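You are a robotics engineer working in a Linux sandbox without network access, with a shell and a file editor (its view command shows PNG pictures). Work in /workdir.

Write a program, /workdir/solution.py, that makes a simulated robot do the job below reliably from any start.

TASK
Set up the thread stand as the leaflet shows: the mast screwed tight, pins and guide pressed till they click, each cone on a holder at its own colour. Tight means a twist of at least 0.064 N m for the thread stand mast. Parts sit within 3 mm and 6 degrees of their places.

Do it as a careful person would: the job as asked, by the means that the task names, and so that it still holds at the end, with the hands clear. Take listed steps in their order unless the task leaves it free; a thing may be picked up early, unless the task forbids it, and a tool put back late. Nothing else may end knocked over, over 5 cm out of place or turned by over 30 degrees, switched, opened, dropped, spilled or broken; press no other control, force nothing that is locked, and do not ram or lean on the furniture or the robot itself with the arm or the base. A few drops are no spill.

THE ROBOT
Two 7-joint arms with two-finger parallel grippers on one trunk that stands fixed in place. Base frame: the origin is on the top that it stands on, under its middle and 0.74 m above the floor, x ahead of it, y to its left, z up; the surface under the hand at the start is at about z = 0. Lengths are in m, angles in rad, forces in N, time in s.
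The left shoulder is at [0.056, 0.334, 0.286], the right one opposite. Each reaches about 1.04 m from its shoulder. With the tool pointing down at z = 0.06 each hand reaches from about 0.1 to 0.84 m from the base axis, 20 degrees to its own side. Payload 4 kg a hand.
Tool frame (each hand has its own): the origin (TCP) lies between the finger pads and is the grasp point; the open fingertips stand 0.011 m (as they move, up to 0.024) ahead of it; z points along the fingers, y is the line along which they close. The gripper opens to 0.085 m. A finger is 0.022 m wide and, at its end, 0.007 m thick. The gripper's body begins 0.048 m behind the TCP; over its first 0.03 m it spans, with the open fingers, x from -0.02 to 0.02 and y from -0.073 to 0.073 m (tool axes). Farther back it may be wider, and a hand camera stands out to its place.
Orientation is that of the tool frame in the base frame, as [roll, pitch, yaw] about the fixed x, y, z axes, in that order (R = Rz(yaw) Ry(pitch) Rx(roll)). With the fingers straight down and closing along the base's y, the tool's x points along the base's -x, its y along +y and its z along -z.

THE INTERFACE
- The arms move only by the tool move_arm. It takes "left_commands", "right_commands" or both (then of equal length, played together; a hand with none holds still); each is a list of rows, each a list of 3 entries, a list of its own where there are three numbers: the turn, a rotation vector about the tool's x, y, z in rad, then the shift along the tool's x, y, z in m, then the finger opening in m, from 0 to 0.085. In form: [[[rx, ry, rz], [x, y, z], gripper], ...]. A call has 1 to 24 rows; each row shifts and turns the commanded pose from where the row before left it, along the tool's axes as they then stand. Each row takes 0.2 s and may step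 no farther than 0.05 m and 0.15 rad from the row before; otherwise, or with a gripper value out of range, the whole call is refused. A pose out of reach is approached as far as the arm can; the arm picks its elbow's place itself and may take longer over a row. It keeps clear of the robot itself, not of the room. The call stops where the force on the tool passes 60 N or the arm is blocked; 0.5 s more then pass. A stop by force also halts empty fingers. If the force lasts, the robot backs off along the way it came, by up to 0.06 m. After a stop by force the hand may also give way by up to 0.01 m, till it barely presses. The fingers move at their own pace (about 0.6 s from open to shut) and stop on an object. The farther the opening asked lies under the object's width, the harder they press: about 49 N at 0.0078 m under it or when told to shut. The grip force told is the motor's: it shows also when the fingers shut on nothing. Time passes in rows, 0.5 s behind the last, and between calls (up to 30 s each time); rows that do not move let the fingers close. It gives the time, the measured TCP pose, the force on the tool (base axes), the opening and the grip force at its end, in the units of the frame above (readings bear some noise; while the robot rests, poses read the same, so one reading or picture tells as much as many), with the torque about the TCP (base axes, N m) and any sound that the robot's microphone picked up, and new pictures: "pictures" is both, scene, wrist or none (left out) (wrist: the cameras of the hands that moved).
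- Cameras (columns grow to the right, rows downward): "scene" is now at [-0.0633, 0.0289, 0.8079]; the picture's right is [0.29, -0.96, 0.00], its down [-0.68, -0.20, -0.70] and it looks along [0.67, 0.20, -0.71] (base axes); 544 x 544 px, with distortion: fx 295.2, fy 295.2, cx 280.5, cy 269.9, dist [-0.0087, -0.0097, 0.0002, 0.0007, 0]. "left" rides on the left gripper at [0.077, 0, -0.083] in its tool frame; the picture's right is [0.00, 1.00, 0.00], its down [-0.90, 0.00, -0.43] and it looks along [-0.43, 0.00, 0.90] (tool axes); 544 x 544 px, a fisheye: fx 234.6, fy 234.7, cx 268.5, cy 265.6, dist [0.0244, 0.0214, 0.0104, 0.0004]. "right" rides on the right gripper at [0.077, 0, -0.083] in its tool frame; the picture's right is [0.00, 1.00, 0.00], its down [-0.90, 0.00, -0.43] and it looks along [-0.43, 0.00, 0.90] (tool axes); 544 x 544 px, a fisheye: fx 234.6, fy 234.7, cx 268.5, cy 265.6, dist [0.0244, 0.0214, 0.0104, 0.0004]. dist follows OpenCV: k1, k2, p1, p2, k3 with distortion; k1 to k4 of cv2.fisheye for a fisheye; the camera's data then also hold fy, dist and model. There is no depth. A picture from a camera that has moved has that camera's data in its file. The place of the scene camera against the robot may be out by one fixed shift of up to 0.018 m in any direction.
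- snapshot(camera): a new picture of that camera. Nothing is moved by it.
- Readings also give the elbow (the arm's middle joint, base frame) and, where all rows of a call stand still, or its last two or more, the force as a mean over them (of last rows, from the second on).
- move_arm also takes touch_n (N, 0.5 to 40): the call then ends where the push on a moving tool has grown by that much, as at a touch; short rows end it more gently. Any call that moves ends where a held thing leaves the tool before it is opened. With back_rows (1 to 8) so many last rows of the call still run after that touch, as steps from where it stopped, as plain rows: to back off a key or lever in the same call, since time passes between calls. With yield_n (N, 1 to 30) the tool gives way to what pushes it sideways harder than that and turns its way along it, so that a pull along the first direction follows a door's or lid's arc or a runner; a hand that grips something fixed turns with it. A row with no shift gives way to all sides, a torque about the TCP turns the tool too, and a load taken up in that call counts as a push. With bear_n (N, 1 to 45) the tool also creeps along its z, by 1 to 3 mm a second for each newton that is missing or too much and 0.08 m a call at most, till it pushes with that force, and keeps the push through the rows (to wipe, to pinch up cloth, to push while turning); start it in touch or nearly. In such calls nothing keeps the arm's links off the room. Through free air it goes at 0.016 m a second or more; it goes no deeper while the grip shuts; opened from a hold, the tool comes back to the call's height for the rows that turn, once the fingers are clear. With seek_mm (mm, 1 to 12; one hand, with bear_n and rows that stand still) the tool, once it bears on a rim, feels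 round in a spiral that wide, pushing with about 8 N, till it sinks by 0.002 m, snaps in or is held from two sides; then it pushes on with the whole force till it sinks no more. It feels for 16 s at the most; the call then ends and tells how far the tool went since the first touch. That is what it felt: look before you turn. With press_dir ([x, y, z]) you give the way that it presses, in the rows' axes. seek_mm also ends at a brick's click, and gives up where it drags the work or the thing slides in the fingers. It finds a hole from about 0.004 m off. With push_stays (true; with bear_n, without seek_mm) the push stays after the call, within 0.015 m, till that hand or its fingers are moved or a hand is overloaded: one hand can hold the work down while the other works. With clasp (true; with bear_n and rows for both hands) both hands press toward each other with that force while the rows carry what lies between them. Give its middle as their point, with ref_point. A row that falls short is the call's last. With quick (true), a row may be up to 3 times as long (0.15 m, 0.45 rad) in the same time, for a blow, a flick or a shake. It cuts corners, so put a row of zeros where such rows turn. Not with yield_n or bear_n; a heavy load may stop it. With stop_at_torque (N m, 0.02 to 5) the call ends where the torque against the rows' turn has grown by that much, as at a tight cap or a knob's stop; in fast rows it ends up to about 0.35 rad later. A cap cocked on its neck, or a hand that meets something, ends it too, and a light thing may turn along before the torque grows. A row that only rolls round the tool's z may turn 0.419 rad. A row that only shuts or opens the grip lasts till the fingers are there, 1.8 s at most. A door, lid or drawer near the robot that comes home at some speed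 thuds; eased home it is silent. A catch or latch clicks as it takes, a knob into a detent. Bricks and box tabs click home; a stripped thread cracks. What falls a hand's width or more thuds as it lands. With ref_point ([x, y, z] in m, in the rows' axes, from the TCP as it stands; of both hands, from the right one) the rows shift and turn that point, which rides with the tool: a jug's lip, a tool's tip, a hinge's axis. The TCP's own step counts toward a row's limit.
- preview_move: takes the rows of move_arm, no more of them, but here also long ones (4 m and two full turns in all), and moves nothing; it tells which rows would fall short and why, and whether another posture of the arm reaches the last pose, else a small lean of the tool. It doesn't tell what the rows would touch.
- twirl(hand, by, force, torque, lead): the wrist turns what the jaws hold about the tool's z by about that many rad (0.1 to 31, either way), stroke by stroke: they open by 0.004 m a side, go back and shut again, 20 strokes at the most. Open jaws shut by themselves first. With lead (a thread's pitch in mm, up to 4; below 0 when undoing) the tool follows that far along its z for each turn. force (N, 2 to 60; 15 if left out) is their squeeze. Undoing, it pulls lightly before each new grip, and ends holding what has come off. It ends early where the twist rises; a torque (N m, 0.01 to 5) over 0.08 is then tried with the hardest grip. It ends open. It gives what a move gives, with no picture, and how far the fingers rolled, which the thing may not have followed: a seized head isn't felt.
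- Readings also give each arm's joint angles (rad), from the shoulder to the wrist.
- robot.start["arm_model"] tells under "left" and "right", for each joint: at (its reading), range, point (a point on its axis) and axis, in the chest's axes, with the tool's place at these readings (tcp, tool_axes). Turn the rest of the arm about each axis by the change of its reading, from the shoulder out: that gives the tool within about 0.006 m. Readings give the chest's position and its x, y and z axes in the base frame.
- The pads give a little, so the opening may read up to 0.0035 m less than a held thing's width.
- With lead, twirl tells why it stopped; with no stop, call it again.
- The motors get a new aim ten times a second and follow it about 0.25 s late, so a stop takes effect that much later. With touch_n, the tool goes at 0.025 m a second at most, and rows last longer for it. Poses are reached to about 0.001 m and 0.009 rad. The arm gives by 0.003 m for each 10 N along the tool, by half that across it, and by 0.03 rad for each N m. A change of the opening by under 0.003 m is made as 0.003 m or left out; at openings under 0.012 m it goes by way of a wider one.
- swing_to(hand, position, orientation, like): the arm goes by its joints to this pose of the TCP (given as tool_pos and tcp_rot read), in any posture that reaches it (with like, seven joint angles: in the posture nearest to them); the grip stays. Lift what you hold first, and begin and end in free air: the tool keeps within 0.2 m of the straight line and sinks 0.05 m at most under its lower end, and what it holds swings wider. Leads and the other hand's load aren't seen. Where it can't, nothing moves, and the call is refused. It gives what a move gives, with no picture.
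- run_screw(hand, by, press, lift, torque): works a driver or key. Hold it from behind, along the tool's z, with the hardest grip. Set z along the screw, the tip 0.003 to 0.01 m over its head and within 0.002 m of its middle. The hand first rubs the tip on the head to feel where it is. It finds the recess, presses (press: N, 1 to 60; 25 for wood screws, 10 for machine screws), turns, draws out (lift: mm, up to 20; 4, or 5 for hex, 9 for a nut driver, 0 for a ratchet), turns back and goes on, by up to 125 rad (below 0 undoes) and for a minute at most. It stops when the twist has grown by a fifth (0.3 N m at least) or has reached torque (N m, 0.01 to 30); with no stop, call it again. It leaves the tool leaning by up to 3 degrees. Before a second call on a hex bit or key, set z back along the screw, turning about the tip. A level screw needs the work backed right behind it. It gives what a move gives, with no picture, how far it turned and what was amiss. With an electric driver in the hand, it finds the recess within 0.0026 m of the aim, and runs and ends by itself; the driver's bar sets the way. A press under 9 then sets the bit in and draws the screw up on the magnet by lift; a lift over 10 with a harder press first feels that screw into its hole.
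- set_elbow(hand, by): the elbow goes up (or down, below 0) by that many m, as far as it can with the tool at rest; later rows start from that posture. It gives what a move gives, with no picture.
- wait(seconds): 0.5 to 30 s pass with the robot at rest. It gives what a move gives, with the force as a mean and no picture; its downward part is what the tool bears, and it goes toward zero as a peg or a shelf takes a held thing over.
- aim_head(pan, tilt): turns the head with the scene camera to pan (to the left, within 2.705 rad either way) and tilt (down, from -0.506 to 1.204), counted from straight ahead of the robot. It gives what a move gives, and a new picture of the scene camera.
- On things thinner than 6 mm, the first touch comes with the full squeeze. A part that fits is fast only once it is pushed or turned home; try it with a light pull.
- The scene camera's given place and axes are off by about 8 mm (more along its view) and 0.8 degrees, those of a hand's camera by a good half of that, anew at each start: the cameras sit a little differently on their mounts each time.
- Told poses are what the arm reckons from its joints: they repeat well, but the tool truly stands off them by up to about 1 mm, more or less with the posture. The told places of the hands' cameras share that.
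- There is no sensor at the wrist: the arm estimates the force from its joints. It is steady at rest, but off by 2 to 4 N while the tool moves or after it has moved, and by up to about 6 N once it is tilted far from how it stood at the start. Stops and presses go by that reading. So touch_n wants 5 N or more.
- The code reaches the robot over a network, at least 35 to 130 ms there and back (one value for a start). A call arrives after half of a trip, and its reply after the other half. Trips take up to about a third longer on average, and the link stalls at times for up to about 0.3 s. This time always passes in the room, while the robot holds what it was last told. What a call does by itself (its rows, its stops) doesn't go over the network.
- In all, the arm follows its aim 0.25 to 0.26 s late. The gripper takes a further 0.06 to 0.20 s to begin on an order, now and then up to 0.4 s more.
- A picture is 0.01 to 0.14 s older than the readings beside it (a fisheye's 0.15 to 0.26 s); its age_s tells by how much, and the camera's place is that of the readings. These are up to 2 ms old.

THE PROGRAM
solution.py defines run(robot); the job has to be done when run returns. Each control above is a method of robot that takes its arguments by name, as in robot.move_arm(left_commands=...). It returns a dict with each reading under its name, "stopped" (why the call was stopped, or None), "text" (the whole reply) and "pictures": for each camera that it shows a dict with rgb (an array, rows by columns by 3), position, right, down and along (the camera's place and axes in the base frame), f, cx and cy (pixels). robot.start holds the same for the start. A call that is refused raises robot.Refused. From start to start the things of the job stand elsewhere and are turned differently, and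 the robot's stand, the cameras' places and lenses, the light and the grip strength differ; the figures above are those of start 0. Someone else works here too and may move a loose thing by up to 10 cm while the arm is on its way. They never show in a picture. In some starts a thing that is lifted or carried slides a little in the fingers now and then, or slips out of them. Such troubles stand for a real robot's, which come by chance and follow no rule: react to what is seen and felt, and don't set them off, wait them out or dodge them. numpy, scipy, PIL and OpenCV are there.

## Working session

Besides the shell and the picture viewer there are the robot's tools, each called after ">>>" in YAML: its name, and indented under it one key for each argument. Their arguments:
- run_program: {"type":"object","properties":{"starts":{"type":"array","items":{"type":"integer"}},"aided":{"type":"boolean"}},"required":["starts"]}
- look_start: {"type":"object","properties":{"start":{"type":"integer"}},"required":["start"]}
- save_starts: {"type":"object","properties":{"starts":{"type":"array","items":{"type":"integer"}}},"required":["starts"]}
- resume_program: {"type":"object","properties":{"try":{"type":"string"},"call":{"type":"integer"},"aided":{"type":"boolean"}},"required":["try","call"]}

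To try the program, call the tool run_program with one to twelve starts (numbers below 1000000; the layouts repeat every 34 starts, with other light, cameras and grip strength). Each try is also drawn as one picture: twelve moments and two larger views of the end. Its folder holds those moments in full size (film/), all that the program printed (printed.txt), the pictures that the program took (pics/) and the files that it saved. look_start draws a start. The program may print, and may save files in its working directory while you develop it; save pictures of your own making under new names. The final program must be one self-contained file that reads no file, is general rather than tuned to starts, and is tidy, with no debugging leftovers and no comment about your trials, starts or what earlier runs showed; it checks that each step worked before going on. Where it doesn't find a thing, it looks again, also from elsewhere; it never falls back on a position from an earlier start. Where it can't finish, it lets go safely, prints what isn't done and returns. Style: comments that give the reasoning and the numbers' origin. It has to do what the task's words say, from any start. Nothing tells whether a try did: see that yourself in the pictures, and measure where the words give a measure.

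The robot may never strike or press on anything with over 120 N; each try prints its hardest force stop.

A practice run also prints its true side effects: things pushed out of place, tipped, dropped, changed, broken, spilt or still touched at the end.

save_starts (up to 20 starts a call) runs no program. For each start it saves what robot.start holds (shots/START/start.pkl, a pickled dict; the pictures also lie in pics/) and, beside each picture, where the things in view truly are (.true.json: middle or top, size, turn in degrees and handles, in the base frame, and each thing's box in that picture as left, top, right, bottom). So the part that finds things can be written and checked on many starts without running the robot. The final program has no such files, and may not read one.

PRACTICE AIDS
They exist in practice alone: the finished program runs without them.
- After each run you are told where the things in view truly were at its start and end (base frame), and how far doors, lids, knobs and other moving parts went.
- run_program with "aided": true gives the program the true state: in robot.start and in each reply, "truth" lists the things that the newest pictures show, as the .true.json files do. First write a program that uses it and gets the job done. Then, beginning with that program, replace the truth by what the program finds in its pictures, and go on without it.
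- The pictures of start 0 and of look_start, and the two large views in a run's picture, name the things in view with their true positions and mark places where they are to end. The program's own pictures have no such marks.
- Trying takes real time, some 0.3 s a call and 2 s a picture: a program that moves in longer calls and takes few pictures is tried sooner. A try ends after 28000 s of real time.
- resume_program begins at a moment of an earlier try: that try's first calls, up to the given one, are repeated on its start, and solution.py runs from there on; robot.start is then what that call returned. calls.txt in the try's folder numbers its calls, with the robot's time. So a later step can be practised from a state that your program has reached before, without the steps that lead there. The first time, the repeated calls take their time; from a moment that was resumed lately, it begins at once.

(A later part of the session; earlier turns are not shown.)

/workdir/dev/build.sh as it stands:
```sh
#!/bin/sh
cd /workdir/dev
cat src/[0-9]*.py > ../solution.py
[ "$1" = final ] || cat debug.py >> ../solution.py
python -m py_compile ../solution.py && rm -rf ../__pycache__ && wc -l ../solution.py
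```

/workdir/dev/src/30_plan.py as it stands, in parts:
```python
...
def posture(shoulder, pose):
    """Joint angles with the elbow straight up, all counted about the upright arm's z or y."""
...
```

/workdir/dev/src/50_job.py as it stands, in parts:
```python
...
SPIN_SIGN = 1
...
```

```bash
cd /workdir/dev; cat src/30_plan.py src/35_choose.py
```

```text
# ----------------------------------------------------------------------------------------------
# The hand's shape and the arm's reach
# ----------------------------------------------------------------------------------------------
UPPER_ARM, FOREARM, WRIST_TO_TCP = 0.4208, 0.3144, 0.3095   # from robot.start["arm_model"]
MOST_REACH = 0.718   # shoulder to wrist; the arm is straight at 0.735
MOST_ROLL = 2.85     # the last joint ends at 3.05 rad
CORNERS = np.array(list(itertools.product((0, 1), repeat=3)))


def fingertip(opening):
    """How far the tips stand ahead of the TCP. They swing on 57 mm links: 24 mm shut, 11 mm open."""
    return 0.024 - 0.0572 * (1 - np.sqrt(1 - (opening / 0.1144 - 0.087) ** 2))


@cache
def hand_boxes(opening):
    """The hand as boxes (low corner, high corner) in tool axes, measured in side views of it."""
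    tip, y, links = fingertip(opening), opening / 2, 0.062 + 0.13 * opening
    finger = [[(-0.011, y, tip - 0.038), (0.011, y + 0.009, tip)],
              [(-0.015, y, tip - 0.048), (0.015, y + 0.030, tip - 0.036)],
              [(-0.020, max(y - 0.008, 0), -0.05), (0.020, y + 0.042, tip - 0.046)]]
    other = [[(lo[0], -hi[1], lo[2]), (hi[0], -lo[1], hi[2])] for lo, hi in finger]
    return np.array(finger + other + [
        [(-0.020, -links, -0.100), (0.020, links, -0.048)],     # links and palm
        [(-0.037, -0.015, -0.330), (0.037, 0.015, -0.098)],     # the round wrist, as three boxes
        [(-0.028, -0.028, -0.330), (0.028, 0.028, -0.098)],
        [(-0.015, -0.037, -0.330), (0.015, 0.037, -0.098)],
        [(-0.057, -0.017, -0.120), (-0.030, 0.017, -0.080)],    # box opposite the camera
        [(0.065, -0.014, -0.116), (0.100, 0.014, -0.080)],      # camera
        [(0.030, -0.008, -0.128), (0.070, 0.008, -0.100)],      # its bracket
        [(0.030, -0.045, -0.165), (0.078, 0.045, -0.140)],      # ledge on the wrist
        [(-0.055, -0.055, -0.360), (0.055, 0.055, -0.250)]])    # wrist joint


@cache
def hand_corners(opening):
    boxes = hand_boxes(opening)
    return np.concatenate([boxes[:, c, (0, 1, 2)] for c in CORNERS])


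def posture(shoulder, pose):
    """Joint angles with the elbow straight up, all counted about the upright arm's z or y."""
    wrist = pose.p - WRIST_TO_TCP * pose.R[..., 2] - shoulder
    swing = np.arctan2(wrist[..., 1], wrist[..., 0])
    cos = (length(wrist) ** 2 - UPPER_ARM ** 2 - FOREARM ** 2) / (2 * UPPER_ARM * FOREARM)
    bend = np.arccos(np.clip(cos, -1, 1))
    lift = angle_between(wrist, UP) - np.arctan2(FOREARM * np.sin(bend), UPPER_ARM + FOREARM * np.cos(bend))
    forearm = about(UP, swing) @ about([0, 1, 0], lift + bend)
    m = np.swapaxes(forearm, -1, -2) @ pose.R * [-1, -1, 1]
    return np.stack([swing, lift, 0 * swing, bend, np.arctan2(m[..., 1, 2], m[..., 0, 2]),
                     np.arccos(np.clip(m[..., 2, 2], -1, 1)), np.arctan2(m[..., 2, 1], -m[..., 2, 0])], -1)


def strain(shoulder, pose, slack=0.0):
    """0 for an easy pose, rising toward the ends of the arm's range, infinite beyond them."""
    wrist = pose.p - WRIST_TO_TCP * pose.R[..., 2] - shoulder
    q = np.abs(posture(shoulder, pose))
    # Each term is 0 where it begins to be awkward and 1 at the limit. The joints end at 2.53 (elbow),
    # 2.04 (wrist bend) and 3.05; a straight wrist, or one over the shoulder, is singular.
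    terms = np.stack([(length(wrist) - 0.66) / (MOST_REACH - 0.66), (0.30 - length(wrist[..., :2])) / 0.12,
                      (q[..., 3] - 2.2) / 0.25, (q[..., 4] - 1.3) / 0.8, (q[..., 5] - 1.7) / 0.25,
                      (0.6 - q[..., 5]) / 0.35, (q[..., 6] - 2.5) / (MOST_ROLL - 2.5), (q[..., 0] - 1.9) / 0.5])
    return np.where(terms.max(0) > 1 + slack, np.inf, (np.maximum(terms, 0) ** 2).sum(0))


def leg(a, b, twist=0.0, step=0.04, least=1):
    """Poses from a (left out) to b on a straight line, turning by twist about the vertical on the way."""
    rest = turn_vector((about(UP, twist) @ a.R).T @ b.R)
    count = max(least, np.ceil(length(b.p - a.p) / step), np.ceil((abs(twist) + length(rest)) / (3.4 * step)))
    s = np.arange(1, count + 1) / count
    return Pose(a.p + np.outer(s, b.p - a.p), about(UP, s * twist) @ a.R @ turn(np.outer(s, rest)))


def twist_between(a, b):
    """The part of the rotation from a to b that is about the vertical."""
    q = Rotation.from_matrix(b.R @ a.R.T).as_quat(canonical=True)
    return 2 * np.arctan2(q[2], q[3])


def rows_for(start, legs, opening):
    rows = []
    for poses in legs:
        for i in range(len(poses)):
            q = poses[i]
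            rows.append([turn_vector(start.R.T @ q.R).tolist(), (start.R.T @ (q.p - start.p)).tolist(), opening])
            start = q
    return rows


# ----------------------------------------------------------------------------------------------
# What stands where, and the choice of grips and routes among it
# ----------------------------------------------------------------------------------------------
SHOULDERS = {"left": np.array([0.06, 0.33, 0.286]), "right": np.array([0.06, -0.33, 0.286])}
ARM_BASES = [at_height(s, z) + 0.06 * circle(UP, 20) for s in SHOULDERS.values() for z in np.arange(0, 0.36, 0.02)]
LEAFLET_TOP = 0.27
APPROACH_GAP, RELEASE_GAP = 0.024, 0.011   # how much wider than the part the fingers are before and after
HOVER = 0.012                              # a carried part waits this far over its place


class Table:
    def __init__(self):
        self.foot = self.board = None
        self.collars = []   # the wooden stands of the pins
        self.loose = []     # parts that are not on the stand yet
        self.done = []      # (kind, colour) of those that are

    def seat(self, kind, colour=None):
        return Part(kind, at_height(self.foot.ring(colour) if colour else self.foot.centre, HANDLING[kind].seat), UP)

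    @property
    def stand(self):
        return [self.seat(*step) for step in self.done]

    def parts(self, but=None):
        return [p for p in self.stand + self.collars + self.loose if p is not but]

    def obstacles(self, parts):
        points = np.concatenate([p.surface for p in parts + self.foot.bosses] + ARM_BASES)
        return points[points[:, 2] > self.floor(points) + 0.002]

    def floor(self, points, wider=0.0):
        """The height of the table, board, foot or leaflet under the points."""
        from_foot = length((points - self.foot.centre)[..., :2])
        z = np.where(from_foot < FOOT_RADIUS + 0.003, FOOT_TOP, 0.0)
        if self.board is None:   # only the room right round the foot is known to be low
            return np.where(from_foot > 0.28, LEAFLET_TOP, z)
        # The leaflet, 0.42 m wide, leans back at 60 degrees from a line a little off the board's edge.
        along, out = np.moveaxis(self.board.local(points), -1, 0)
        behind = (np.abs(along) < 0.27 + wider) & (out < 0.46 + wider)
        leaflet = behind * np.clip((out + wider - BOARD_HALF[1] - 0.01) * np.tan(rad(60)), 0, LEAFLET_TOP)
        return np.maximum(np.maximum(z, leaflet), BOARD_TOP * (self.board.outside(points) < 0.003))

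    def headroom(self, side, poses, opening, held=None):
        """How far the hand, its load and the arm stay above the floor."""
        corners = hand_corners(opening)
        points = poses.world(np.vstack([corners, held.surface[::7]]) if held else corners)
        swing, lift = posture(SHOULDERS[side], poses).T[:2]
        elbow = SHOULDERS[side] + UPPER_ARM * (heading(swing) * np.sin(lift)[:, None] + np.outer(np.cos(lift), UP))
        links = np.concatenate([np.linspace(end, elbow, 6)[1:] for end in
                                (SHOULDERS[side] + 0 * elbow, poses.p - WRIST_TO_TCP * poses.R[..., 2])])
        return min((points[..., 2] - self.floor(points)).min(), (links[..., 2] - 0.055 - self.floor(links, 0.04)).min())


def clearance(poses, opening, points, held=None):
    """How near the hand or its load comes to any of the points, up to 0.03 m."""
    axes = np.moveaxis(poses.R, 2, 0)
    x, y, z = local = np.float32(axes @ points.T - (axes * poses.p).sum(2, keepdims=True)).reshape(3, -1)
    near = local[:, (np.abs(x) < np.where(z > -0.05, 0.05, 0.13)) & (np.abs(y) < 0.11) & (np.abs(z + 0.16) < 0.22)]
    low, high = np.float32(np.moveaxis(hand_boxes(opening)[..., None], 1, 0))
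    gap = np.sqrt((np.maximum(np.maximum(low - near, near - high), 0) ** 2).sum(1).min(initial=0.03 ** 2))
    if held:
        near = local[:, x * x + y * y + z * z < 0.19 ** 2].T
        h = (near - held.base) @ held.axis
        out = length(near - held.at(h)) - (held.kind.wire[0] + 0.008 if held.kind.wire else held.kind.radius)
        gap = np.hypot(np.maximum(out, 0), np.maximum(np.maximum(-h, h - held.kind.height), 0)).min(initial=gap)
    return gap


def crowding(gap, wanted):
    return np.inf if gap < 0.002 else 4 * max(1 - gap / wanted, 0) ** 2


def in_order(costs, rest):
    """Yields (cost, result), cheapest first. rest(i) gives the remainder of choice i's cost, and its
    result; that takes long, so it is only asked for choices that can still be the cheapest."""
    waiting = []
    for i in np.argsort(costs)[:np.isfinite(costs).sum()]:
        while waiting and waiting[0][0] <= costs[i]:
            yield heapq.heappop(waiting)[::2]
        more, result = rest(i)
        if np.isfinite(more):
            heapq.heappush(waiting, (costs[i] + more, i, result))
    while waiting:
        yield heapq.heappop(waiting)[::2]


NO_WAY = (np.inf, None)
SPINS = rad(np.arange(0, 360, 12.0))


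def slant(poses):
    return angle_between(poses.R[..., 2], -UP)


def placing(held, target, near):
    """The tool pose, turned as little as may be from the axes near, that puts the held part at target."""
    R = shortest_turn(near @ held.axis, target.axis) @ near
    return Pose(target.middle - R @ held.middle, R)


@dataclass(frozen=True)
class Place:
    """Where a part is to be put: its middle, its tilt, and from how far above it must come straight down."""
    middle: np.ndarray
    tilt: float = 0.0
    depth: float = 0.0


def placings(table, side, held, place, parts):
    """The ways to lower a held part onto its place, among the parts, and to draw back from it."""
    lean = np.arctan2(held.axis[0], -held.axis[2])
    pitch = lean - np.copysign(place.tilt, lean)
    R = about(UP, SPINS) @ about([0, 1, 0], pitch) @ pointing_down(UP, 0).R
    poses = Pose(place.middle - R @ held.middle, R)
    rises = np.outer(np.linspace(0, max(place.depth, 0.03) + 0.025, 7), UP)
    costs = np.maximum(*(strain(SHOULDERS[side], poses.shifted(rises[i])) for i in (0, -1)))
    if place.tilt > rad(60):   # a lying part is easiest to take with its top toward the arm
        costs += 2 * angle_between(R @ held.axis, at_height(SHOULDERS[side] - place.middle, 0)) ** 2
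    if not np.isfinite(costs).any():
        return iter(())
    mates = [p for p in parts if length((p.base - place.middle)[:2]) < 0.002]   # they pass between the fingers
    around = table.obstacles([p for p in parts if p not in mates])
    around = around[length((around - place.middle)[:, :2]) < 0.17 + 0.25 * np.sin(slant(poses[0]))]
    opening = HANDLING[held.kind].width + RELEASE_GAP

    def rest(i):
        path = Pose(poses.p[i] + rises, R[[i] * len(rises)])
        cost = crowding(clearance(path, opening, around), 0.012)
        if np.isfinite(cost) and table.headroom(side, path[:1], opening) > 0.001 and all(
                clearance(path[:1], opening, p.surface) > 0.001 for p in mates):
            return cost, poses[i]
        return NO_WAY

    return in_order(costs, rest)


def backed_off(grip):
    """Where the hand waits before a grip: back along its fingers, with their tips above the cones."""
    back = np.clip((0.135 - grip.p[..., 2]) / np.cos(slant(grip)), 0.055, 0.11)
    return grip.shifted(-back[..., None] * grip.R[..., 2])


def grips(table, side, part, leans, then):
    """The ways to take a part. The fingers close across its axis, and the hand may lean against that
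    axis, for reach or room. then(held) is the cost of going on with the part held so."""
    spec, tip = HANDLING[part.kind], fingertip(HANDLING[part.kind].width)
    spin, lean = (x.ravel() for x in np.meshgrid(SPINS, rad(leans)))
    y = about(part.axis, spin) @ (unit(np.cross(UP, part.axis)) if part.tilt > 0.1 else across(part.axis)[0])
    z = turn(y * lean[:, None]) @ -part.axis
    low = spec.grip[int(part.tilt > rad(60))]
    # The part's axis crosses the pads 12 mm from their end, and their lowest corner is at low.
    poses = Pose(part.at(low + 0.012 * np.cos(lean) + 0.011 * np.abs(np.sin(lean))) - z * (tip - 0.012),
                 np.stack([np.cross(y, z), y, z], -1))
    fingers = poses.world(hand_corners(spec.width).reshape(8, -1, 3)[:, [0, 3]].reshape(-1, 3))
    poses = poses.shifted(np.outer(np.maximum(table.floor(fingers) + 0.002 - fingers[..., 2], 0).max(1), UP))
    line = poses.local(part.at(np.arange(low, spec.grip[2], 0.001)))
    contact = 0.001 * (np.abs(line - [0, 0, tip - 0.019]) < [0.011, 0.002, 0.019]).all(-1).sum(1)
    # With the camera close to the part's axis, the part would hide its own place.
    camera_off_axis = length(np.cross(poses.world(np.array([[0.077, 0, -0.083]]))[:, 0] - part.base, part.axis))
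    costs = (0.3 * (slant(poses) / rad(25)) ** 2 + 0.3 * (lean / rad(25)) ** 2 + ramp(contact, 0.009, 0.003) ** 2
             + ramp(camera_off_axis, 0.06, 0.03) ** 2
             + np.max([strain(SHOULDERS[side], q) for q in (poses, backed_off(poses), poses.shifted(0.03 * UP))], 0))
    costs[(slant(poses) > rad(62)) | (contact < 0.003)] = np.inf
    around, opening = table.obstacles(table.parts(but=part)), spec.width + APPROACH_GAP
    around = around[length((around - part.middle)[:, :2]) < 0.35]

    def room(i):
        grip = poses[i]
        path = batch([grip.shifted(0.03 * UP), *leg(backed_off(grip), grip, step=0.02)])
        cost = crowding(clearance(path, opening, around), 0.012)
        if np.isfinite(cost) and min(table.headroom(side, path, opening), clearance(path, opening, part.surface)) > 0.001:
            return cost, grip
        return NO_WAY

    by_lean = costs.reshape(len(leans), -1)

    def best_of_lean(k):
        cost, grip = next(in_order(by_lean[k], lambda i: room(k * len(SPINS) + i)), NO_WAY)
        return (cost - by_lean[k].min() + then(part.held_in(grip)), grip) if grip else NO_WAY

    return in_order(by_lean.min(1), best_of_lean)


def routes(table, side, start, goal, opening, held):
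    """The ways from start to goal: up, across (straight or bent) and down. Each is a list of (pose, twist)."""
    shoulder, around = SHOULDERS[side], table.obstacles(table.parts())

    def raised(pose, level):
        higher = [pose.shifted(UP * rise) for rise in np.linspace(max(level - pose.p[2], 0), 0, 8)]
        return higher[np.argmax(np.r_[np.isfinite(strain(shoulder, batch(higher[:-1]))), True])]

    def path(stops, step):
        return [leg(a, b, twist, step) for (a, _), (b, twist) in zip([(start, 0), *stops], stops)]

    choices, costs, shorter = [], [], twist_between(start, goal)
    inward = unit(at_height(shoulder - (start.p + goal.p) / 2, 0))
    aside = unit(np.cross(UP, goal.p - start.p))
    for rise in (0, 0.03, 0.06, 0.10, 0.15, 0.21):
        a, b = (raised(q, min(max(start.p[2], goal.p[2]) + rise, 0.37)) for q in (start, goal))
        for twist in (shorter, shorter - np.copysign(2 * np.pi, shorter)):
            middle = leg(a, b, twist, step=9, least=2)[0]
            for bend in (0 * UP, 0.1 * inward + 0.06 * UP, 0.2 * inward + 0.1 * UP, 0.12 * aside, -0.12 * aside):
                stops = [(a, 0), (middle.shifted(bend), twist / 2), (b, twist / 2), (goal, 0)]
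                legs = path(stops, 0.04)
                poses = Pose(np.concatenate([q.p for q in legs]), np.concatenate([q.R for q in legs]))
                choices.append(stops)
                costs.append(0.02 * len(poses) + length(bend) + 0.2 * strain(shoulder, poses, slack=0.15).mean())

    def rest(i):
        cost = 0
        for poses, wanted in zip(path(choices[i], 0.015), (0.006, 0.028, 0.028, 0.006)):
            points = around[around[:, 2] > poses.p[:, 2].min() - (0.19 if held else 0.06)]
            cost += crowding(min(clearance(poses, opening, points, held), table.headroom(side, poses, opening, held)), wanted)
            if not np.isfinite(cost):
                break
        return cost, choices[i]

    return in_order(np.array(costs), rest)
```

```bash
cd /workdir/dev; cat src/40_arm.py; cat debug.py
```

```text
# ----------------------------------------------------------------------------------------------
# Driving one arm
# ----------------------------------------------------------------------------------------------
OPEN = 0.085
STIFFNESS = 2200.0   # N/m, of arm and pads together when pressing down
JOINT_SIGNS = {"left": (-1, 1, 1, 1, 1, 1, 1), "right": (1, 1, -1, 1, -1, 1, -1)}   # against posture()


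def apart(a, b):
    """The distance and the angle between two poses."""
    return length(a.p - b.p), length(turn_vector(a.R.T @ b.R))


class Arm:
    def __init__(self, robot, side):
        self.robot, self.side, self.shoulder = robot, side, SHOULDERS[side]
        self.eye = Eye()
        self.opening = OPEN    # as asked for
        self.held = None       # the part in the fingers, in tool axes
        self.clicked = self.parked = False
        self.free_force = 0.0
        self.note(robot.start)

    def note(self, reply):
        axes = Rotation.from_euler("xyz", reply[self.side + "_tcp_rot"]).as_matrix()
        self.pose = Pose(np.array(reply[self.side + "_tool_pos"], float), axes)
        self.width, self.force = reply[self.side + "_grip_width"], reply[self.side + "_force"][2]
        self.clicked |= "snap" in str(reply.get("heard"))
        return reply.get("stopped")

    @property
    def load(self):
        return self.held.carried_by(self.pose)

    @property
    def gap(self):
        """How far apart the fingers are meant to be."""
        return HANDLING[self.held.kind].width if self.held else self.opening

    @property
    def push(self):
        return self.force - self.free_force

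    def play(self, rows, **options):
        """Returns whether a touch ended the rows."""
        self.parked = False
        for i in range(0, len(rows), 24):
            stopped = self.note(self.robot.move_arm(**{self.side + "_commands": rows[i:i + 24]}, **options))
            if self.held and (self.width < 0.5 * self.gap or "left" in str(stopped)):
                lost, self.held = self.load, None
                raise Dropped(lost)
            if stopped and not options:
                raise Trouble(f"the {self.side} arm was stopped: {stopped}")
            if stopped:
                return True
        return False

    def move(self, goal, step=0.03, **options):
        return self.play(rows_for(self.pose, [leg(self.pose, goal, step=step)], self.opening), **options)

    def nudge(self, up):
        self.move(self.pose.shifted(up * UP))

    def feel_to(self, goal):
        """A slow move among things, which should touch none."""
        if self.move(goal, step=0.005, touch_n=12):
            self.nudge(0.01)
            raise Trouble("the hand met something on its way")

    def settle(self, goal, within=0.0004):
        """Friction leaves the tool up to a millimetre short, so ask for the remainder again."""
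        for _ in range(5):
            shift, angle = apart(self.pose, goal)
            if shift < within and angle < 12 * within:
                break
            self.move(goal, step=0.01)

    def grip(self, opening):
        self.opening = opening
        self.move(self.pose)

    def let_go(self):
        opening, self.held = self.gap + RELEASE_GAP, None
        self.grip(opening)

    def rise(self, by):
        """Up, or back along the fingers too if straight up is out of reach."""
        for way in (UP, unit(UP - self.pose.R[:, 2]), -self.pose.R[:, 2]):
            if np.isfinite(strain(self.shoulder, self.pose.shifted(by * way), slack=0.2)):
                return self.move(self.pose.shifted(by * way), step=0.012)

    def lower(self, by):
        """Straight down till something bears: slowly where it first meets and where it lands.
        A touch is told 0.25 s late, so rows of 1.5 mm overshoot by some 4 N."""
        self.free_force = self.force
        steps = [0.0015] * 8 + [0.004] * int(max(by - 0.028, 0) / 0.004)
        steps += [0.0015] * int((by - sum(steps)) / 0.0015 + 1)
        down = self.pose.R.T @ -UP
        return self.play([[[0, 0, 0], (down * step).tolist(), self.opening] for step in steps], touch_n=7)

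    def press(self, most, lowest):
        """Press down till it clicks, the push is most, or the tool has sunk to lowest; then ease off."""
        for _ in range(25):
            if self.clicked or self.push > most - 1 or self.pose.p[2] < lowest:
                break
            self.nudge(-np.clip((most - self.push) / STIFFNESS, 0.0008, 0.003))
        hardest = self.push
        self.ease()
        return hardest

    def ease(self):
        """Take the push off but for a little, so as not to pull on what has just been put there."""
        for _ in range(4):
            if self.push > 5:
                self.nudge((self.push - 3) / STIFFNESS * 0.9)

    def look(self):
        self.note(self.robot.wait(seconds=0.5))   # the picture is up to 0.26 s old
        return View(self.robot.snapshot(camera=self.side)["pictures"][self.side], self.eye, self.pose, self.width)

    def can_follow(self, stops):
        for step in (0.05, 0.08, 0.12, 0.2):
            legs = [leg(a, b, twist, step) for (a, _), (b, twist) in zip([(self.pose, 0), *stops], stops)]
            if len(rows := rows_for(self.pose, legs, self.opening)) <= 24:
                return "every row is in reach" in self.robot.preview_move(**{self.side + "_commands": rows})["text"]
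        return False

    def follow(self, stops):
        """Up, across and down in separate calls: the arm would cut the corners of a single one."""
        (a, _), (middle, first), (b, second), (goal, _) = stops
        step = 0.025 if self.held else 0.04
        if apart(self.pose, a)[0] > 0.002:
            self.move(a, step)
        self.play(rows_for(self.pose, [leg(self.pose, middle, first, step), leg(middle, b, second, step)], self.opening))
        shift, angle = apart(self.pose, b)
        if shift > 0.015 or angle > 0.08:
            raise Trouble(f"the {self.side} arm fell short of its way")
        self.settle(b, 0.002)
        if b.p[2] - goal.p[2] > 0.06:
            self.move(goal.shifted(0.04 * UP), step)
        if apart(self.pose, goal)[0] > 0.002:
            self.feel_to(goal)
        self.settle(goal, 0.001)

    @property
    def parking(self):
        """Out to its own side, above everything on the table, with all joints near their middles."""
        out = np.copysign(rad(45), self.shoulder[1])
        return pointing_down(at_height(self.shoulder + 0.40 * heading(out), 0.36), out + np.pi)

    def swing_home(self):
        """By the joints, which also undoes what posture the elbow has drifted into. Begin high up."""
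        pose = self.parking
        self.note(self.robot.swing_to(hand=self.side, position=pose.p.tolist(),
                                      orientation=Rotation.from_matrix(pose.R).as_euler("xyz").tolist(),
                                      like=(posture(self.shoulder, pose) * JOINT_SIGNS[self.side]).tolist()))
        self.parked = True


class Dropped(Trouble):
    def __init__(self, part):
        super().__init__(f"the {part.kind.name} slipped out of the fingers")
        self.part = part


# ---- development logging ----
import pickle as _pk, time as _tm, traceback as _tb
_LOG = open('log.txt', 'w'); _PICS = []; _S = {'t': 0, 'truth': None, 'job': None, 't0': _tm.time()}
np.set_printoptions(precision=4, suppress=True, linewidth=200)
def _log(*a): print('%6.1f' % _S['t'], *a, file=_LOG, flush=True)
_print = print
def print(*a, **k):
    _print(*a, **k)
    if 'file' not in k: _log('##', *a)
def _mm(v): return np.round(np.asarray(v) * 1000, 1).tolist()
def _ps(p): return None if p is None else (p.kind.name, p.base, p.axis)
def _wrap(cls, name, show):
    f = getattr(cls, name) if cls else globals()[name]
    def g(*a, **k):
        r = f(*a, **k); show(r, *a, **k); return r
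    setattr(cls, name, g) if cls else globals().__setitem__(name, g)
def _pre(cls, name, show):
    f = getattr(cls, name)
    def g(*a, **k):
        show(*a, **k); return f(*a, **k)
    setattr(cls, name, g)
class _Robot:
    def __init__(s, r): s.r = r; s.start = r.start; s.Refused = r.Refused; s.n = 0
    def __getattr__(s, name):
        def call(**k):
            r = getattr(s.r, name)(**k); s.n += 1; _S['t'] = r.get('time_s', _S['t']); _S['n'] = s.n
            if r.get('heard') or (r.get('stopped') and 'touch_n' not in k) or name == 'twirl' or (r.get('stopped') and 'push' not in r['stopped']):
                _log('  call', s.n, name, r.get('stopped'), r.get('heard'), r.get('fingers rolled', ''))
            if name == 'preview_move' and 'every row is in reach' not in r['text']: _log('  preview', r['text'][:200])
            if name == 'snapshot':
                job = _S['job']; p = dict(r['pictures'][k['camera']]); p.update(hand=k['camera'], t=_S['t'], call=s.n, truth=r.get('truth'))
                for arm in job.arms:
                    if arm.side == k['camera']:
                        p.update(tool=(arm.pose.p, arm.pose.R), opening=arm.width, held=_ps(arm.held), mount=arm.eye.mount.copy(), gain=arm.eye.gain.copy(),
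                                 foot=(job.table.foot.centre, job.table.foot.yaw), loose=[_ps(x) for x in job.table.loose], collars=[_ps(x) for x in job.table.collars], done=[(d[0].name, d[1]) for d in job.table.done])
                _PICS.append(p)
            return r
        return call
def _pstr(p): return None if p is None else '%s %s tilt %.1f' % (p.kind.name, _mm(p.middle), np.degrees(p.tilt))
_pre(Job, 'work', lambda s: _S.__setitem__('job', s))
_wrap(None, 'calibrate', lambda r, f, v: _log('calibrated', _mm(v[0].eye.mount), 'share %.2f' % r[1], _mm(r[0].centre)))
_wrap(None, 'search', lambda r, kind, *a, **k: _log('search', kind.name, *['| %s %.2f/%d' % (_pstr(f.part), f.share, f.count) for f in r]))
_pre(Job, 'take', lambda s, part, ways: _log('TAKE', _pstr(part), 'call', _S['n'], 'pic', len(_PICS), 'real %.0f' % (_tm.time() - _S['t0'])))
_wrap(Job, 'take', lambda arm, s, part, ways: _log('  took', arm.side, 'width', arm.width, 'slant %.0f' % np.degrees(slant(arm.pose)), 'held', _mm(arm.held.base), np.round(arm.held.axis, 3)))
_wrap(Job, 'locate', lambda r, s, part, views: _log('  locate', None if r is None else (_mm(r.middle - part.middle), round(float(np.degrees(r.tilt)), 1)), 'fit', _S['fit']))
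_wrap(None, 'fit', lambda r, *a, **k: _S.__setitem__('fit', '%.2f/%d' % (r.share, r.count)))
_f0 = Job.follow_load
def _fl(s, arm, view):
    h = arm.held; e = fit([arm.load], [view], FIXED, FIXED, reaches=(1.5,)); _f0(s, arm, view); e2 = fit([arm.load], [view], FIXED, FIXED, reaches=(1.5,))
    _log('  load pic', len(_PICS) - 1, 'moved', _mm(arm.held.base - h.base), '%.1f deg' % np.degrees(angle_between(h.axis, arm.held.axis)), 'share %.2f -> %.2f/%d' % (e.share, e2.share, e2.count))
Job.follow_load = _fl
_f1 = Job.follow_foot
def _ff(s, view, *a):
    f = s.table.foot; r = _f1(s, view, *a); _log('  foot', r, _mm(s.table.foot.centre - f.centre)[:2], _S['fit']); return r
Job.follow_foot = _ff
_wrap(Arm, 'lower', lambda r, s, by: _log('  lower', r, 'at', _mm(s.load.base if s.held else s.pose.p), 'push %.1f' % s.push, 'click', s.clicked))
_wrap(Arm, 'press', lambda r, s, *a: _log('  press', '%.1f' % r, 'at', _mm(s.load.base if s.held else s.pose.p), 'click', s.clicked))
_wrap(Job, 'is_seated', lambda r, s, step, view: _log('  seated', called(step), r, _S['fit'], 'pic', len(_PICS) - 1))
_wrap(Job, 'travel', lambda r, s, arm, goal: None if r else _log('  NO TRAVEL', arm.side, _mm(goal.p)))
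_pre(Job, 'put_down', lambda s, arm, places: _log('  PUT DOWN tilt', places[0].tilt))
_run = run
def run(robot):
    try:
        _run(_Robot(robot))
    except Exception:
        _log(_tb.format_exc()); raise
    finally:
        _log('END real %.0f' % (_tm.time() - _S['t0'])); _pk.dump(_PICS, open('pics.pkl', 'wb'))
```

```bash
cd /workdir/dev; cat src/50_job.py
```

```text
# ----------------------------------------------------------------------------------------------
# The job
# ----------------------------------------------------------------------------------------------
# The leaflet's steps, each a list of (kind, colour of its place); within a step the order is free.
STEPS = [[(MAST, None)], [(PIN, c) for c in COLOURS], [(HOLDER, c) for c in COLOURS],
         [(CONES[c], c) for c in COLOURS], [(GUIDE, None)]]
LEANS = np.array([0, *(s * a for a in (8, 15, 22, 30, 38, 45, 52, 60, 68, 75, 83, 90, 100, 110) for s in (1, -1))])
TWIST = 0.2   # N m: three times what the task calls tight, half of what the fingers can give
# Where to feel for a hole, in units of the step between tries. Across the fingers a part is centred
# by them, so the first tries are along them.
FEELING = sorted(((x + y % 2 / 2, y * 0.87) for x in range(-4, 4) for y in range(-2, 3)),
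                 key=lambda q: np.hypot(q[0], 1.4 * q[1]))[:21]


def called(step):
    kind, colour = step
    return f"{kind.name} at {colour}" if kind in (PIN, HOLDER) else kind.name


class Job:
    def __init__(self, robot):
        self.robot, self.table = robot, Table()
        self.arms = [Arm(robot, side) for side in SHOULDERS]
        self.tight = False
        self.hint = None   # where a part that has gone was last

    # -- getting about -------------------------------------------------------------------------
    def travel(self, arm, goal):
        """Returns False, with this arm unmoved, if there is no way there."""
        for other in self.arms:
            if other is not arm:
                self.park(other)
        for _, stops in itertools.islice(routes(self.table, arm.side, arm.pose, goal, arm.gap, arm.held), 4):
            if arm.can_follow(stops):
                arm.follow(stops)
                return True
        return False

    def park(self, arm):
        if arm.parked:
            return
        for _, stops in itertools.islice(routes(self.table, arm.side, arm.pose, arm.parking, arm.gap, None), 4):
            if arm.can_follow(stops):
                arm.follow(stops)
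                break
        else:
            self.climb(arm)
        arm.swing_home()

    def climb(self, arm):
        """To parking height, drawing in toward the shoulder as far as the reach asks."""
        for _ in range(2):
            arm.rise(np.clip(arm.parking.p[2] - arm.pose.p[2], 0, 0.08))
        out = at_height(arm.pose.p - arm.shoulder, 0)
        arm.move(Pose(at_height(arm.shoulder + unit(out) * np.clip(length(out), 0.3, 0.55), arm.parking.p[2]), arm.pose.R))

    def look_down_on(self, point, arm, spin):
        """A view from over point, or as near to there as the arm reaches. The camera is turned by spin
        from the last joint's middle."""
        out = at_height(point - arm.shoulder, 0)
        farthest = np.sqrt((MOST_REACH - 0.012) ** 2 - (point[2] + WRIST_TO_TCP - arm.shoulder[2]) ** 2)
        place = at_height(arm.shoulder + unit(out) * np.clip(length(out), 0.24, farthest), point[2])
        arm.opening = OPEN
        if self.travel(arm, pointing_down(place, np.arctan2(out[1], out[0]) + np.pi + spin)):
            return [arm.look()]
        return []

    def nearest_arm(self, point):
        return min(self.arms, key=lambda a: abs(length((point - a.shoulder)[:2]) - 0.45) + 0.12 * a.parked)

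    # -- finding things ------------------------------------------------------------------------
    def get_ready(self):
        """Learn how the hands' cameras sit, and what stands where."""
        for arm in self.arms:
            self.climb(arm)
        for arm in self.arms:
            arm.swing_home()
        self.table.foot = self.foot_from_head()
        views = [view for arm in self.arms for view in self.calibrated_views(arm)]
        board, green = spot_board(views, self.table.foot.centre)
        collars = search(COLLAR, views, board.centre, 0.35, wanted=3, allowed=lambda p: board.outside(p) < -0.015)
        if green < 0.5 or not collars:
            raise Trouble("the board with its collars was not found")
        # The pins' collars are on the board's far side from the leaflet.
        side = -np.sign(board.local(np.mean([c.part.base for c in collars], 0))[1])
        self.table.board = board = replace(board, toward_leaflet=side * board.toward_leaflet)
        for end in sorted((-0.2, 0.2), key=lambda s: self.nearest_arm(board.centre + s * board.along).parked):
            views += self.survey(board.centre + end * board.along)
        self.table.collars = [f.part for f in search(COLLAR, views, board.centre, 0.35, wanted=3,
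                                                     allowed=lambda p: board.outside(p) < -0.015)]
        self.table.loose = [Part(PIN, at_height(c.base, BOARD_TOP), UP) for c in self.table.collars]
        for kind in (*CONES.values(), HOLDER, MAST, GUIDE):
            self.add_found(kind, views, board.centre, 0.45)

    def foot_from_head(self):
        picture = self.robot.snapshot(camera="scene")["pictures"]["scene"]
        for pan in (0.0, 0.7, -0.7, None):
            score, foot = spot_foot(View(picture, Eye()), (0.5, 0.0), 0.6)
            if score > 0.03:
                return foot
            if pan is not None:
                picture = self.robot.aim_head(pan=pan, tilt=0.9)["pictures"]["scene"]
        raise Trouble("the foot of the stand was not found")

    def calibrated_views(self, arm):
        """Views of the foot's rings from two heights, two places and two sides tell the camera's mount."""
        for _ in range(3):
            views, feet = [], []
            for back, z, spin in ((0.12, 0.22, -1.75), (0, 0.22, -1.75), (0, 0.15, -1.75), (0, 0.15, 1.75), (0.12, 0.22, 1.75)):
                centre = self.table.foot.centre
                point = at_height(centre + back * unit(at_height(arm.shoulder - centre, 0)), z)
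                for view in self.look_down_on(point, arm, spin):
                    score, foot = spot_foot(view, centre, 0.2)
                    if score > 0.1:
                        self.table.foot = foot
                        views.append(view)
                        feet.append(foot)
            if len(views) >= 4:
                foot, share = calibrate(feet, views)
                if share > 0.7:
                    self.table.foot = foot
                    balance(foot, views)
                    return views
            arm.eye = Eye()
        raise Trouble(f"the {arm.side} camera could not be calibrated on the foot")

    def survey(self, point):
        arm = self.nearest_arm(point)
        spins = (1.4, -1.4) if posture(arm.shoulder, arm.pose)[6] * SPIN_SIGN > 0 else (-1.4, 1.4)
        return [view for spin in spins for view in self.look_down_on(at_height(point, 0.23), arm, spin)]

    def missing(self, kind):
        wanted = sum(step[0] is kind and step not in self.table.done for steps in STEPS for step in steps)
        return wanted - sum(p.kind is kind for p in self.table.loose)

    def add_found(self, kind, views, near, half):
        table = self.table
        if views and self.missing(kind):
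            found = search(kind, views, near, half, table.parts(), self.missing(kind),
                           lambda p: table.board.outside(p) < 0.25 and table.floor(p) < 0.05)
            table.loose += [f.part for f in found]

    def find(self, kind):
        """Look round, from where it was last, till all parts of the kind are accounted for."""
        board = self.table.board
        points = [board.centre + a * board.along + b * board.toward_leaflet
                  for a, b in ((0, -0.03), (0.18, 0), (-0.18, 0), (0.36, 0), (-0.36, 0), (0.12, -0.2), (-0.12, -0.2))]
        if self.hint is not None:
            points = [self.hint, *sorted(points, key=lambda p: length(p - self.hint))]
        for point in points:
            if not self.missing(kind):
                return
            views = self.survey(point)
            for view in views:
                self.follow_foot(view)
            self.add_found(kind, views, point, 0.25)
        if self.missing(kind):
            raise Trouble(f"a {kind.name} was not found")

    def follow_foot(self, view, hidden_by=()):
        """Each arm's reckoning is off by about a millimetre in its own way, and the foot may get moved,
        so it is measured anew in every view. Returns whether it was seen."""
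        table = self.table
        others = [*table.parts(), *hidden_by]
        foot, found = fit_foot(table.foot, [view], others)
        if found.count > 100 and found.share < 0.5:
            _, foot = spot_foot(view, table.foot.centre, 0.15)
            foot, found = fit_foot(foot or table.foot, [view], hidden_by, (10, 7, 4, 2.5, 1.5))
        if found.count > 60 and found.share >= 0.5:
            table.foot = foot
            return True
        return False

    def follow_others(self, view, but):
        """Anything else near the hand that has plainly gone from its place is sought in this view."""
        table = self.table
        for part in [p for p in table.loose if p is not but and p.kind is not PIN]:
            if length(part.middle - view.camera.p) < 0.3 and view.sees(part.surface[::9]).mean() > 0.8:
                found = fit([part], [view], 0.004, 0.05, table.parts(but=part), (5, 3, 1.5))
                if found.count > 50 and found.share < 0.3:
                    for moved in search(part.kind, [view], part.middle, 0.15, table.parts(but=part)):
                        table.loose[table.loose.index(part)] = moved.part

    def locate(self, part, views):
        """The part as these close views show it."""
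        table = self.table
        collars = [c for c in table.collars if part.kind is PIN and length(c.base - part.base) < 0.005]
        if collars:   # the collar shows better than the pin, whose bright top then tells the rest
            others = [p for p in table.parts(but=part) if p not in collars]
            pair = fit([Part(PIN, collars[0].base, UP), *collars], views, (0.004, 0.004, FIXED), FIXED, others)
            found = fit(pair.parts[:1], views, (0.0005, 0.0005, FIXED), (0.01, 0.01, FIXED),
                        [*others, pair.parts[1]], (3, 2, 1.5), pivot=pair.part.base)
            return found.part if pair.share > 0.5 and found.share > 0.3 else None
        found = refit(part, views, table.parts(but=part))
        return found.part if found.share > 0.5 and found.count > 20 else None

    # -- choosing ------------------------------------------------------------------------------
    def place_for(self, step):
        spec = HANDLING[step[0]]
        return Place(self.table.seat(*step).middle, depth=spec.entry - spec.seat)

    def ways_to_put(self, arm, held, places, but=None):
        """(cost, pose, place), the cheapest first."""
        parts = self.table.parts(but)
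        ways = [zip(placings(self.table, arm.side, held, place, parts), itertools.repeat(place)) for place in places]
        return ((cost, pose, place) for (cost, pose), place in heapq.merge(*ways, key=lambda way: way[0][0]))

    def ways_to_take(self, part, places):
        """(cost, arm, grip) for the grips from which the part can be put on one of the places."""
        def by(arm):
            def then(held):
                return next(self.ways_to_put(arm, held, places, but=part), NO_WAY)[0]
            return ((cost + 0.25 * arm.parked, arm, grip) for cost, grip in grips(self.table, arm.side, part, LEANS, then))
        return heapq.merge(*map(by, self.arms), key=lambda way: way[0])

    def free_places(self, kind, tilt, but=None):
        """The three roomiest spots of the board, to put a part down on for a new grip."""
        table = self.table
        spots = grid(table.board.centre, 0.3, 0.02, BOARD_TOP).reshape(-1, 3)
        room = np.min([length((spots - p.middle)[:, :2]) - (0.06 if p.kind.wire else 0.03) for p in table.parts(but)]
                      + [length((spots - table.foot.centre)[:, :2]) - FOOT_RADIUS, -table.board.outside(spots)], 0)
        places = []
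        for _ in range(3):
            spot = spots[room.argmax()]
            places.append(Place(spot + UP * kind.resting_height(tilt), tilt))
            room[length(spots - spot) < 0.06] = -np.inf
        return places

    # -- taking, carrying, putting down ----------------------------------------------------------
    def take(self, part, ways):
        table, spec = self.table, HANDLING[part.kind]
        for _, arm, grip in itertools.islice(ways, 5):
            arm.opening = spec.width + APPROACH_GAP
            if self.travel(arm, backed_off(grip)):
                break
        else:
            raise Trouble(f"the hand found no way to the {part.kind.name}")
        views, listed = [], part
        for final in (False, True):
            views.append(arm.look())
            if not final:
                self.follow_foot(views[0])
                self.follow_others(views[0], but=part)
            seen = self.locate(listed, views)
            if seen is None or length(seen.middle - part.middle) > 0.008 or angle_between(seen.axis, part.axis) > 0.2:
                table.loose.remove(listed)
                table.loose += [seen] if seen else []
                self.hint = part.middle
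                self.add_found(part.kind, views[-1:], part.middle, 0.16)
                raise Trouble(f"the {part.kind.name} is not where it was")
            grip, part = placing(part.held_in(grip), seen, grip.R), seen
            listed = table.loose[table.loose.index(listed)] = seen
            if not final:
                arm.settle(backed_off(grip), 0.0015)
                arm.feel_to(grip)
            arm.settle(grip, 0.0006)
        arm.grip(0.0)
        if abs(arm.width - spec.width) > 0.006:
            arm.grip(spec.width + APPROACH_GAP)
            raise Trouble(f"the fingers did not close on the {part.kind.name} as they should")
        held = part.held_in(arm.pose)
        axis = unit(held.axis * [1, 0, 1])   # the fingers centre and square it
        arm.held = Part(part.kind, held.middle * [1, 0, 1] - axis * part.kind.height / 2, axis)
        table.loose.remove(part)
        self.hint = part.middle
        arm.move(arm.pose.shifted(0.03 * UP), step=0.008)
        return arm

    def follow_load(self, arm, view):
        """See whether the part still sits in the fingers as it did; it may slide, or swing about the pads."""
        pads = arm.pose.p + 0.008 * arm.pose.R[:, 2]
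        options = dict(axes=arm.pose.R, pivot=pads)
        best = fit([arm.load], [view], (0.0006, 0.0005, 0.001), (0.008, 0.012, 0.008), reaches=(3, 2, 1.5), **options)
        if best.share < 0.8:
            for slide, swing in itertools.product((0, 0.006, 0.014), (0, 0.15, -0.15, 0.35, -0.35)):
                guess = arm.load.moved(-slide * UP, about(arm.pose.R[:, 1], swing), pads)
                tried = fit([guess], [view], (0.003, 0.0005, 0.005), (0.008, 0.08, 0.008), reaches=(8, 5, 3, 1.5), **options)
                if tried.share > best.share + 0.15 and tried.count > 0.5 * best.count:
                    best = tried
        arm.held = best.part.held_in(arm.pose)

    def carry(self, arm, places):
        """Take the load to over one of the places. Returns that place."""
        for _, pose, place in itertools.islice(self.ways_to_put(arm, arm.held, places), 6):
            if self.travel(arm, pose.shifted(UP * (place.depth + HOVER))):
                return place
        raise Trouble(f"there is no way to carry the {arm.held.kind.name} there")

    def put_down(self, arm, places):
        """Put the load down on the board, to be taken anew."""
        place = self.carry(arm, places)
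        self.follow_load(arm, arm.look())
        kind, lying = arm.held.kind, unit(at_height(arm.load.axis, 0))
        axis = UP * np.cos(place.tilt) + lying * np.sin(place.tilt)
        target = Part(kind, place.middle - axis * kind.height / 2, axis)
        arm.settle(placing(arm.held, target, arm.pose.R).shifted(HOVER * UP), 0.001)
        arm.lower(HOVER + 0.008)
        arm.ease()
        arm.let_go()
        self.table.loose.append(target)
        arm.rise(0.06)

    # -- putting together ------------------------------------------------------------------------
    def line_up(self, arm, step, over):
        """Measure the load and its seat in one view, so that the camera's errors cancel. Returns the tool
        pose that seats the load; and goes to that far over it if it is near, else returns None."""
        view = arm.look()
        self.follow_load(arm, view)
        seen = self.follow_foot(view, [arm.load])
        seat = self.table.seat(*step)
        if step[0] is GUIDE:   # the mast's own knob tells best where its tip is
            mast, *others = self.table.stand
            found = fit([mast], [view], (0.002, 0.002, FIXED), 0.01, [*others, arm.load], pivot=mast.at(0.15))
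            if found.share > 0.5:
                seat, seen = replace(seat, base=at_height(found.part.at(0.16), seat.base[2])), True
        if not seen:
            raise Trouble("the stand is not where it was")
        goal = placing(arm.held, seat, arm.pose.R)
        shift, angle = apart(arm.pose, goal.shifted(over * UP))
        if shift > HOVER + 0.004 or angle > 0.1:
            return None
        arm.settle(goal.shifted(max(over, arm.pose.p[2] - goal.p[2]) * UP), 0.0015)
        arm.settle(goal.shifted(over * UP))
        return goal

    def feel_in(self, arm, goal):
        """Lower the load till it is on or in its mate. Where it lands on the rim, try next to there."""
        spec = HANDLING[arm.held.kind]
        over = spec.entry - spec.seat + 0.003
        sideways = unit(at_height(goal.R[:, 1], 0))
        spacing = 0.003 if over > 0.05 else 0.0013   # holders and cones have wide mouths
        offsets = [spacing * (x * np.cross(sideways, UP) + y * sideways) for x, y in FEELING]
        heights = []

        def landing(offset):
            arm.settle(goal.shifted(offset + over * UP))
            arm.lower(over + 0.008)
            return arm.load.base[2]

        for offset in offsets:
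            heights.append(landing(offset))
            if heights[-1] < spec.caught or heights[-1] < max(heights) - 0.8 * (spec.entry - spec.caught) - 0.002:
                return
            arm.ease()
            arm.move(Pose(at_height(arm.pose.p, goal.p[2] + over + max(max(heights) - spec.entry, 0)), goal.R), step=0.006)
        raise Trouble(f"the {arm.held.kind.name} would not go on")

    def click_home(self, arm, step):
        """Press a pin or the guide till it clicks, which takes up to 45 N; the arm stops itself at 60."""
        kind = step[0]
        seat = self.table.seat(*step)
        in_hand = arm.pose.p[2] - arm.load.base[2]
        # A pin begins to slide through the fingers at about 30 N.
        arm.press(24 if kind is PIN else 53, seat.base[2] + in_hand - 0.005)
        top = at_height(arm.load.at(kind.height), seat.at(kind.height)[2])
        arm.let_go()
        if not arm.clicked:   # then press on its top with the shut fingers
            R = arm.pose.R
            arm.rise(0.045)
            arm.grip(0.0)
            poised = Pose(top + 0.008 * UP - fingertip(0) * R[:, 2], R)
            arm.settle(poised.shifted(0.006 * UP), 0.001)
            arm.settle(poised)
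            arm.lower(0.016)
            arm.press(53, poised.p[2] - 0.014)
            arm.rise(0.01)
            arm.grip(HANDLING[kind].width + APPROACH_GAP)
        return arm.clicked

    def is_seated(self, step, view):
        """Whether the view shows the part on its seat; if it is near there but not home, it is loose again."""
        self.follow_foot(view)
        seat = self.table.seat(*step)
        others = [self.table.seat(*s) for s in self.table.done if s != step]
        found = fit([seat], [view], (0.001, 0.001, 0.004), 0.02, others + self.table.foot.bosses, pivot=seat.base)
        return found.share > 0.4 and abs(found.part.base[2] - seat.base[2]) < 0.003

    def put_on(self, arm, steps):
        """Put the load on the handiest of its places."""
        places = [self.place_for(step) for step in steps]
        step = steps[[p is place for place in [self.carry(arm, places)] for p in places].index(True)]
        kind, spec = step[0], HANDLING[step[0]]
        for _ in range(3):
            depth = spec.entry - spec.seat
            goal = self.line_up(arm, step, depth + 0.004)
            goal = goal and self.line_up(arm, step, depth + 0.003)
            if goal:
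                break
            self.carry(arm, [self.place_for(step)])
        else:
            raise Trouble(f"the {kind.name} could not be lined up")
        arm.clicked = False
        self.feel_in(arm, goal)
        if kind in (PIN, GUIDE):
            if not self.click_home(arm, step):
                print(f"no click was heard from the {called(step)}")
        else:
            arm.ease()
            arm.let_go()
        self.table.done.append(step)
        arm.rise(max(goal.p[2] + max(depth, 0.03) + 0.025 - arm.pose.p[2], 0))
        if kind is not MAST and not self.is_seated(step, arm.look()):
            self.table.done.remove(step)
            self.hint = self.table.seat(*step).middle
            raise Trouble(f"the {called(step)} is not seated")

    def screw_tight(self):
        """Take the knob from straight above and turn it till the twist rises: four turns of 1.25 mm."""
        table = self.table
        for arm in sorted(self.arms, key=lambda a: a.parked):
            poses = pointing_down(np.tile(at_height(table.foot.centre, 0.227), (len(SPINS), 1)), SPINS)
            costs = strain(arm.shoulder, poses) + posture(arm.shoulder, poses)[:, 6] ** 2   # room for the strokes
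            arm.opening = HANDLING[MAST].width + APPROACH_GAP
            if np.isfinite(costs.min()) and self.travel(arm, poses[costs.argmin()]):
                break
        else:
            raise Trouble("neither hand gets over the mast")
        if not self.follow_foot(arm.look()) or length((table.foot.centre - arm.pose.p)[:2]) > 0.008:
            raise Trouble("the stand is not where it was")
        grip = Pose(at_height(table.foot.centre, 0.172), poses[costs.argmin()].R)
        arm.settle(grip.shifted(0.055 * UP), 0.001)
        arm.feel_to(grip)
        arm.settle(grip)
        stops = 0
        for _ in range(5):   # a second stop right after the first shows that it was no passing stiffness
            stops += "twist" in str(arm.note(self.robot.twirl(hand=arm.side, by=31, force=15, torque=TWIST, lead=1.25)))
            if stops == 2:
                break
        arm.grip(HANDLING[MAST].width + APPROACH_GAP)
        arm.rise(0.055)
        self.tight = stops == 2 and self.is_seated((MAST, None), arm.look())
        if not self.tight:
            raise Trouble("the mast did not screw down")

    def next_part(self, steps):
        """Deal with one part of this step of the leaflet: the most awkward one, while all places are free."""
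        table = self.table
        for kind in {kind for kind, _ in steps}:
            self.find(kind)
        choices = []
        for part in [p for p in table.loose if any(p.kind is kind for kind, _ in steps)]:
            its = [step for step in steps if step[0] is part.kind]
            ways = self.ways_to_take(part, [self.place_for(step) for step in its])
            best = next(ways, NO_WAY)
            choices.append((best[0], part, its, itertools.chain([best], ways)))
        cost, part, its, ways = max(choices, key=lambda c: c[0] if c[0] < 5 else -1)
        if cost < 5:
            return self.put_on(self.take(part, ways), its)
        # No grip suits both where it is and where it goes: stand it on the board, or else turn it there.
        for tilt in (0.0, rad(part.kind.lying or 0)):
            places = self.free_places(part.kind, tilt, but=part)
            if next(self.ways_to_take(part, places), NO_WAY)[0] < 7:
                return self.put_down(self.take(part, self.ways_to_take(part, places)), places)
        raise Trouble(f"the {part.kind.name} is out of reach")

    def come_free(self):
        """After trouble: put down what is held, and draw back."""
        for arm in self.arms:
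            if arm.held:
                try:
                    self.put_down(arm, self.free_places(arm.held.kind, 0.0))
                except Trouble:
                    if arm.held:
                        arm.lower(0.2)
                        arm.let_go()
            if not arm.parked:
                arm.rise(np.clip(0.2 - arm.pose.p[2], 0.02, 0.06))

    def to_do(self):
        return [step for steps in STEPS for step in steps if step not in self.table.done]

    def work(self):
        self.get_ready()
        troubles = 0
        while self.to_do():
            done = len(self.table.done)
            try:
                if done and not self.tight:
                    self.screw_tight()
                else:
                    steps = next(steps for steps in STEPS if self.to_do()[0] in steps)
                    self.next_part([step for step in steps if step in self.to_do()])
            except Trouble as trouble:
                print(f"{trouble}; trying again")
                if isinstance(trouble, Dropped):
                    self.hint = trouble.part.middle
                self.come_free()
            troubles = 0 if len(self.table.done) > done else troubles + 1
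            if troubles > 8:
                raise Trouble("too many goes at one step")


SPIN_SIGN = 1


def run(robot):
    job = Job(robot)
    try:
        job.work()
    except (Trouble, robot.Refused) as trouble:
        print(f"giving up: {trouble}")
        job.come_free()
    for arm in job.arms:
        job.park(arm)
    undone = [called(step) for step in job.to_do()] + ["tightening the mast"] * (not job.tight)
    print("not done: " + ", ".join(undone) if undone else "the thread stand is set up")
```

```bash
cd /workdir/dev; python - <<'E'
import re
p='src/50_job.py'; s=open(p).read()
s=s.replace("""        spins = (1.4, -1.4) if posture(arm.shoulder, arm.pose)[6] * SPIN_SIGN > 0 else (-1.4, 1.4)
""","""        spins = (-1.4, 1.4) if posture(arm.shoulder, arm.pose)[6] > 0 else (1.4, -1.4)   # the nearer one first
""").replace("""SPIN_SIGN = 1


""","")
open(p,'w').write(s)
E
./build.sh; ls ../runs | tail -3
```

```text
1720 ../solution.py
016_start15
016_start2
016_start29
```

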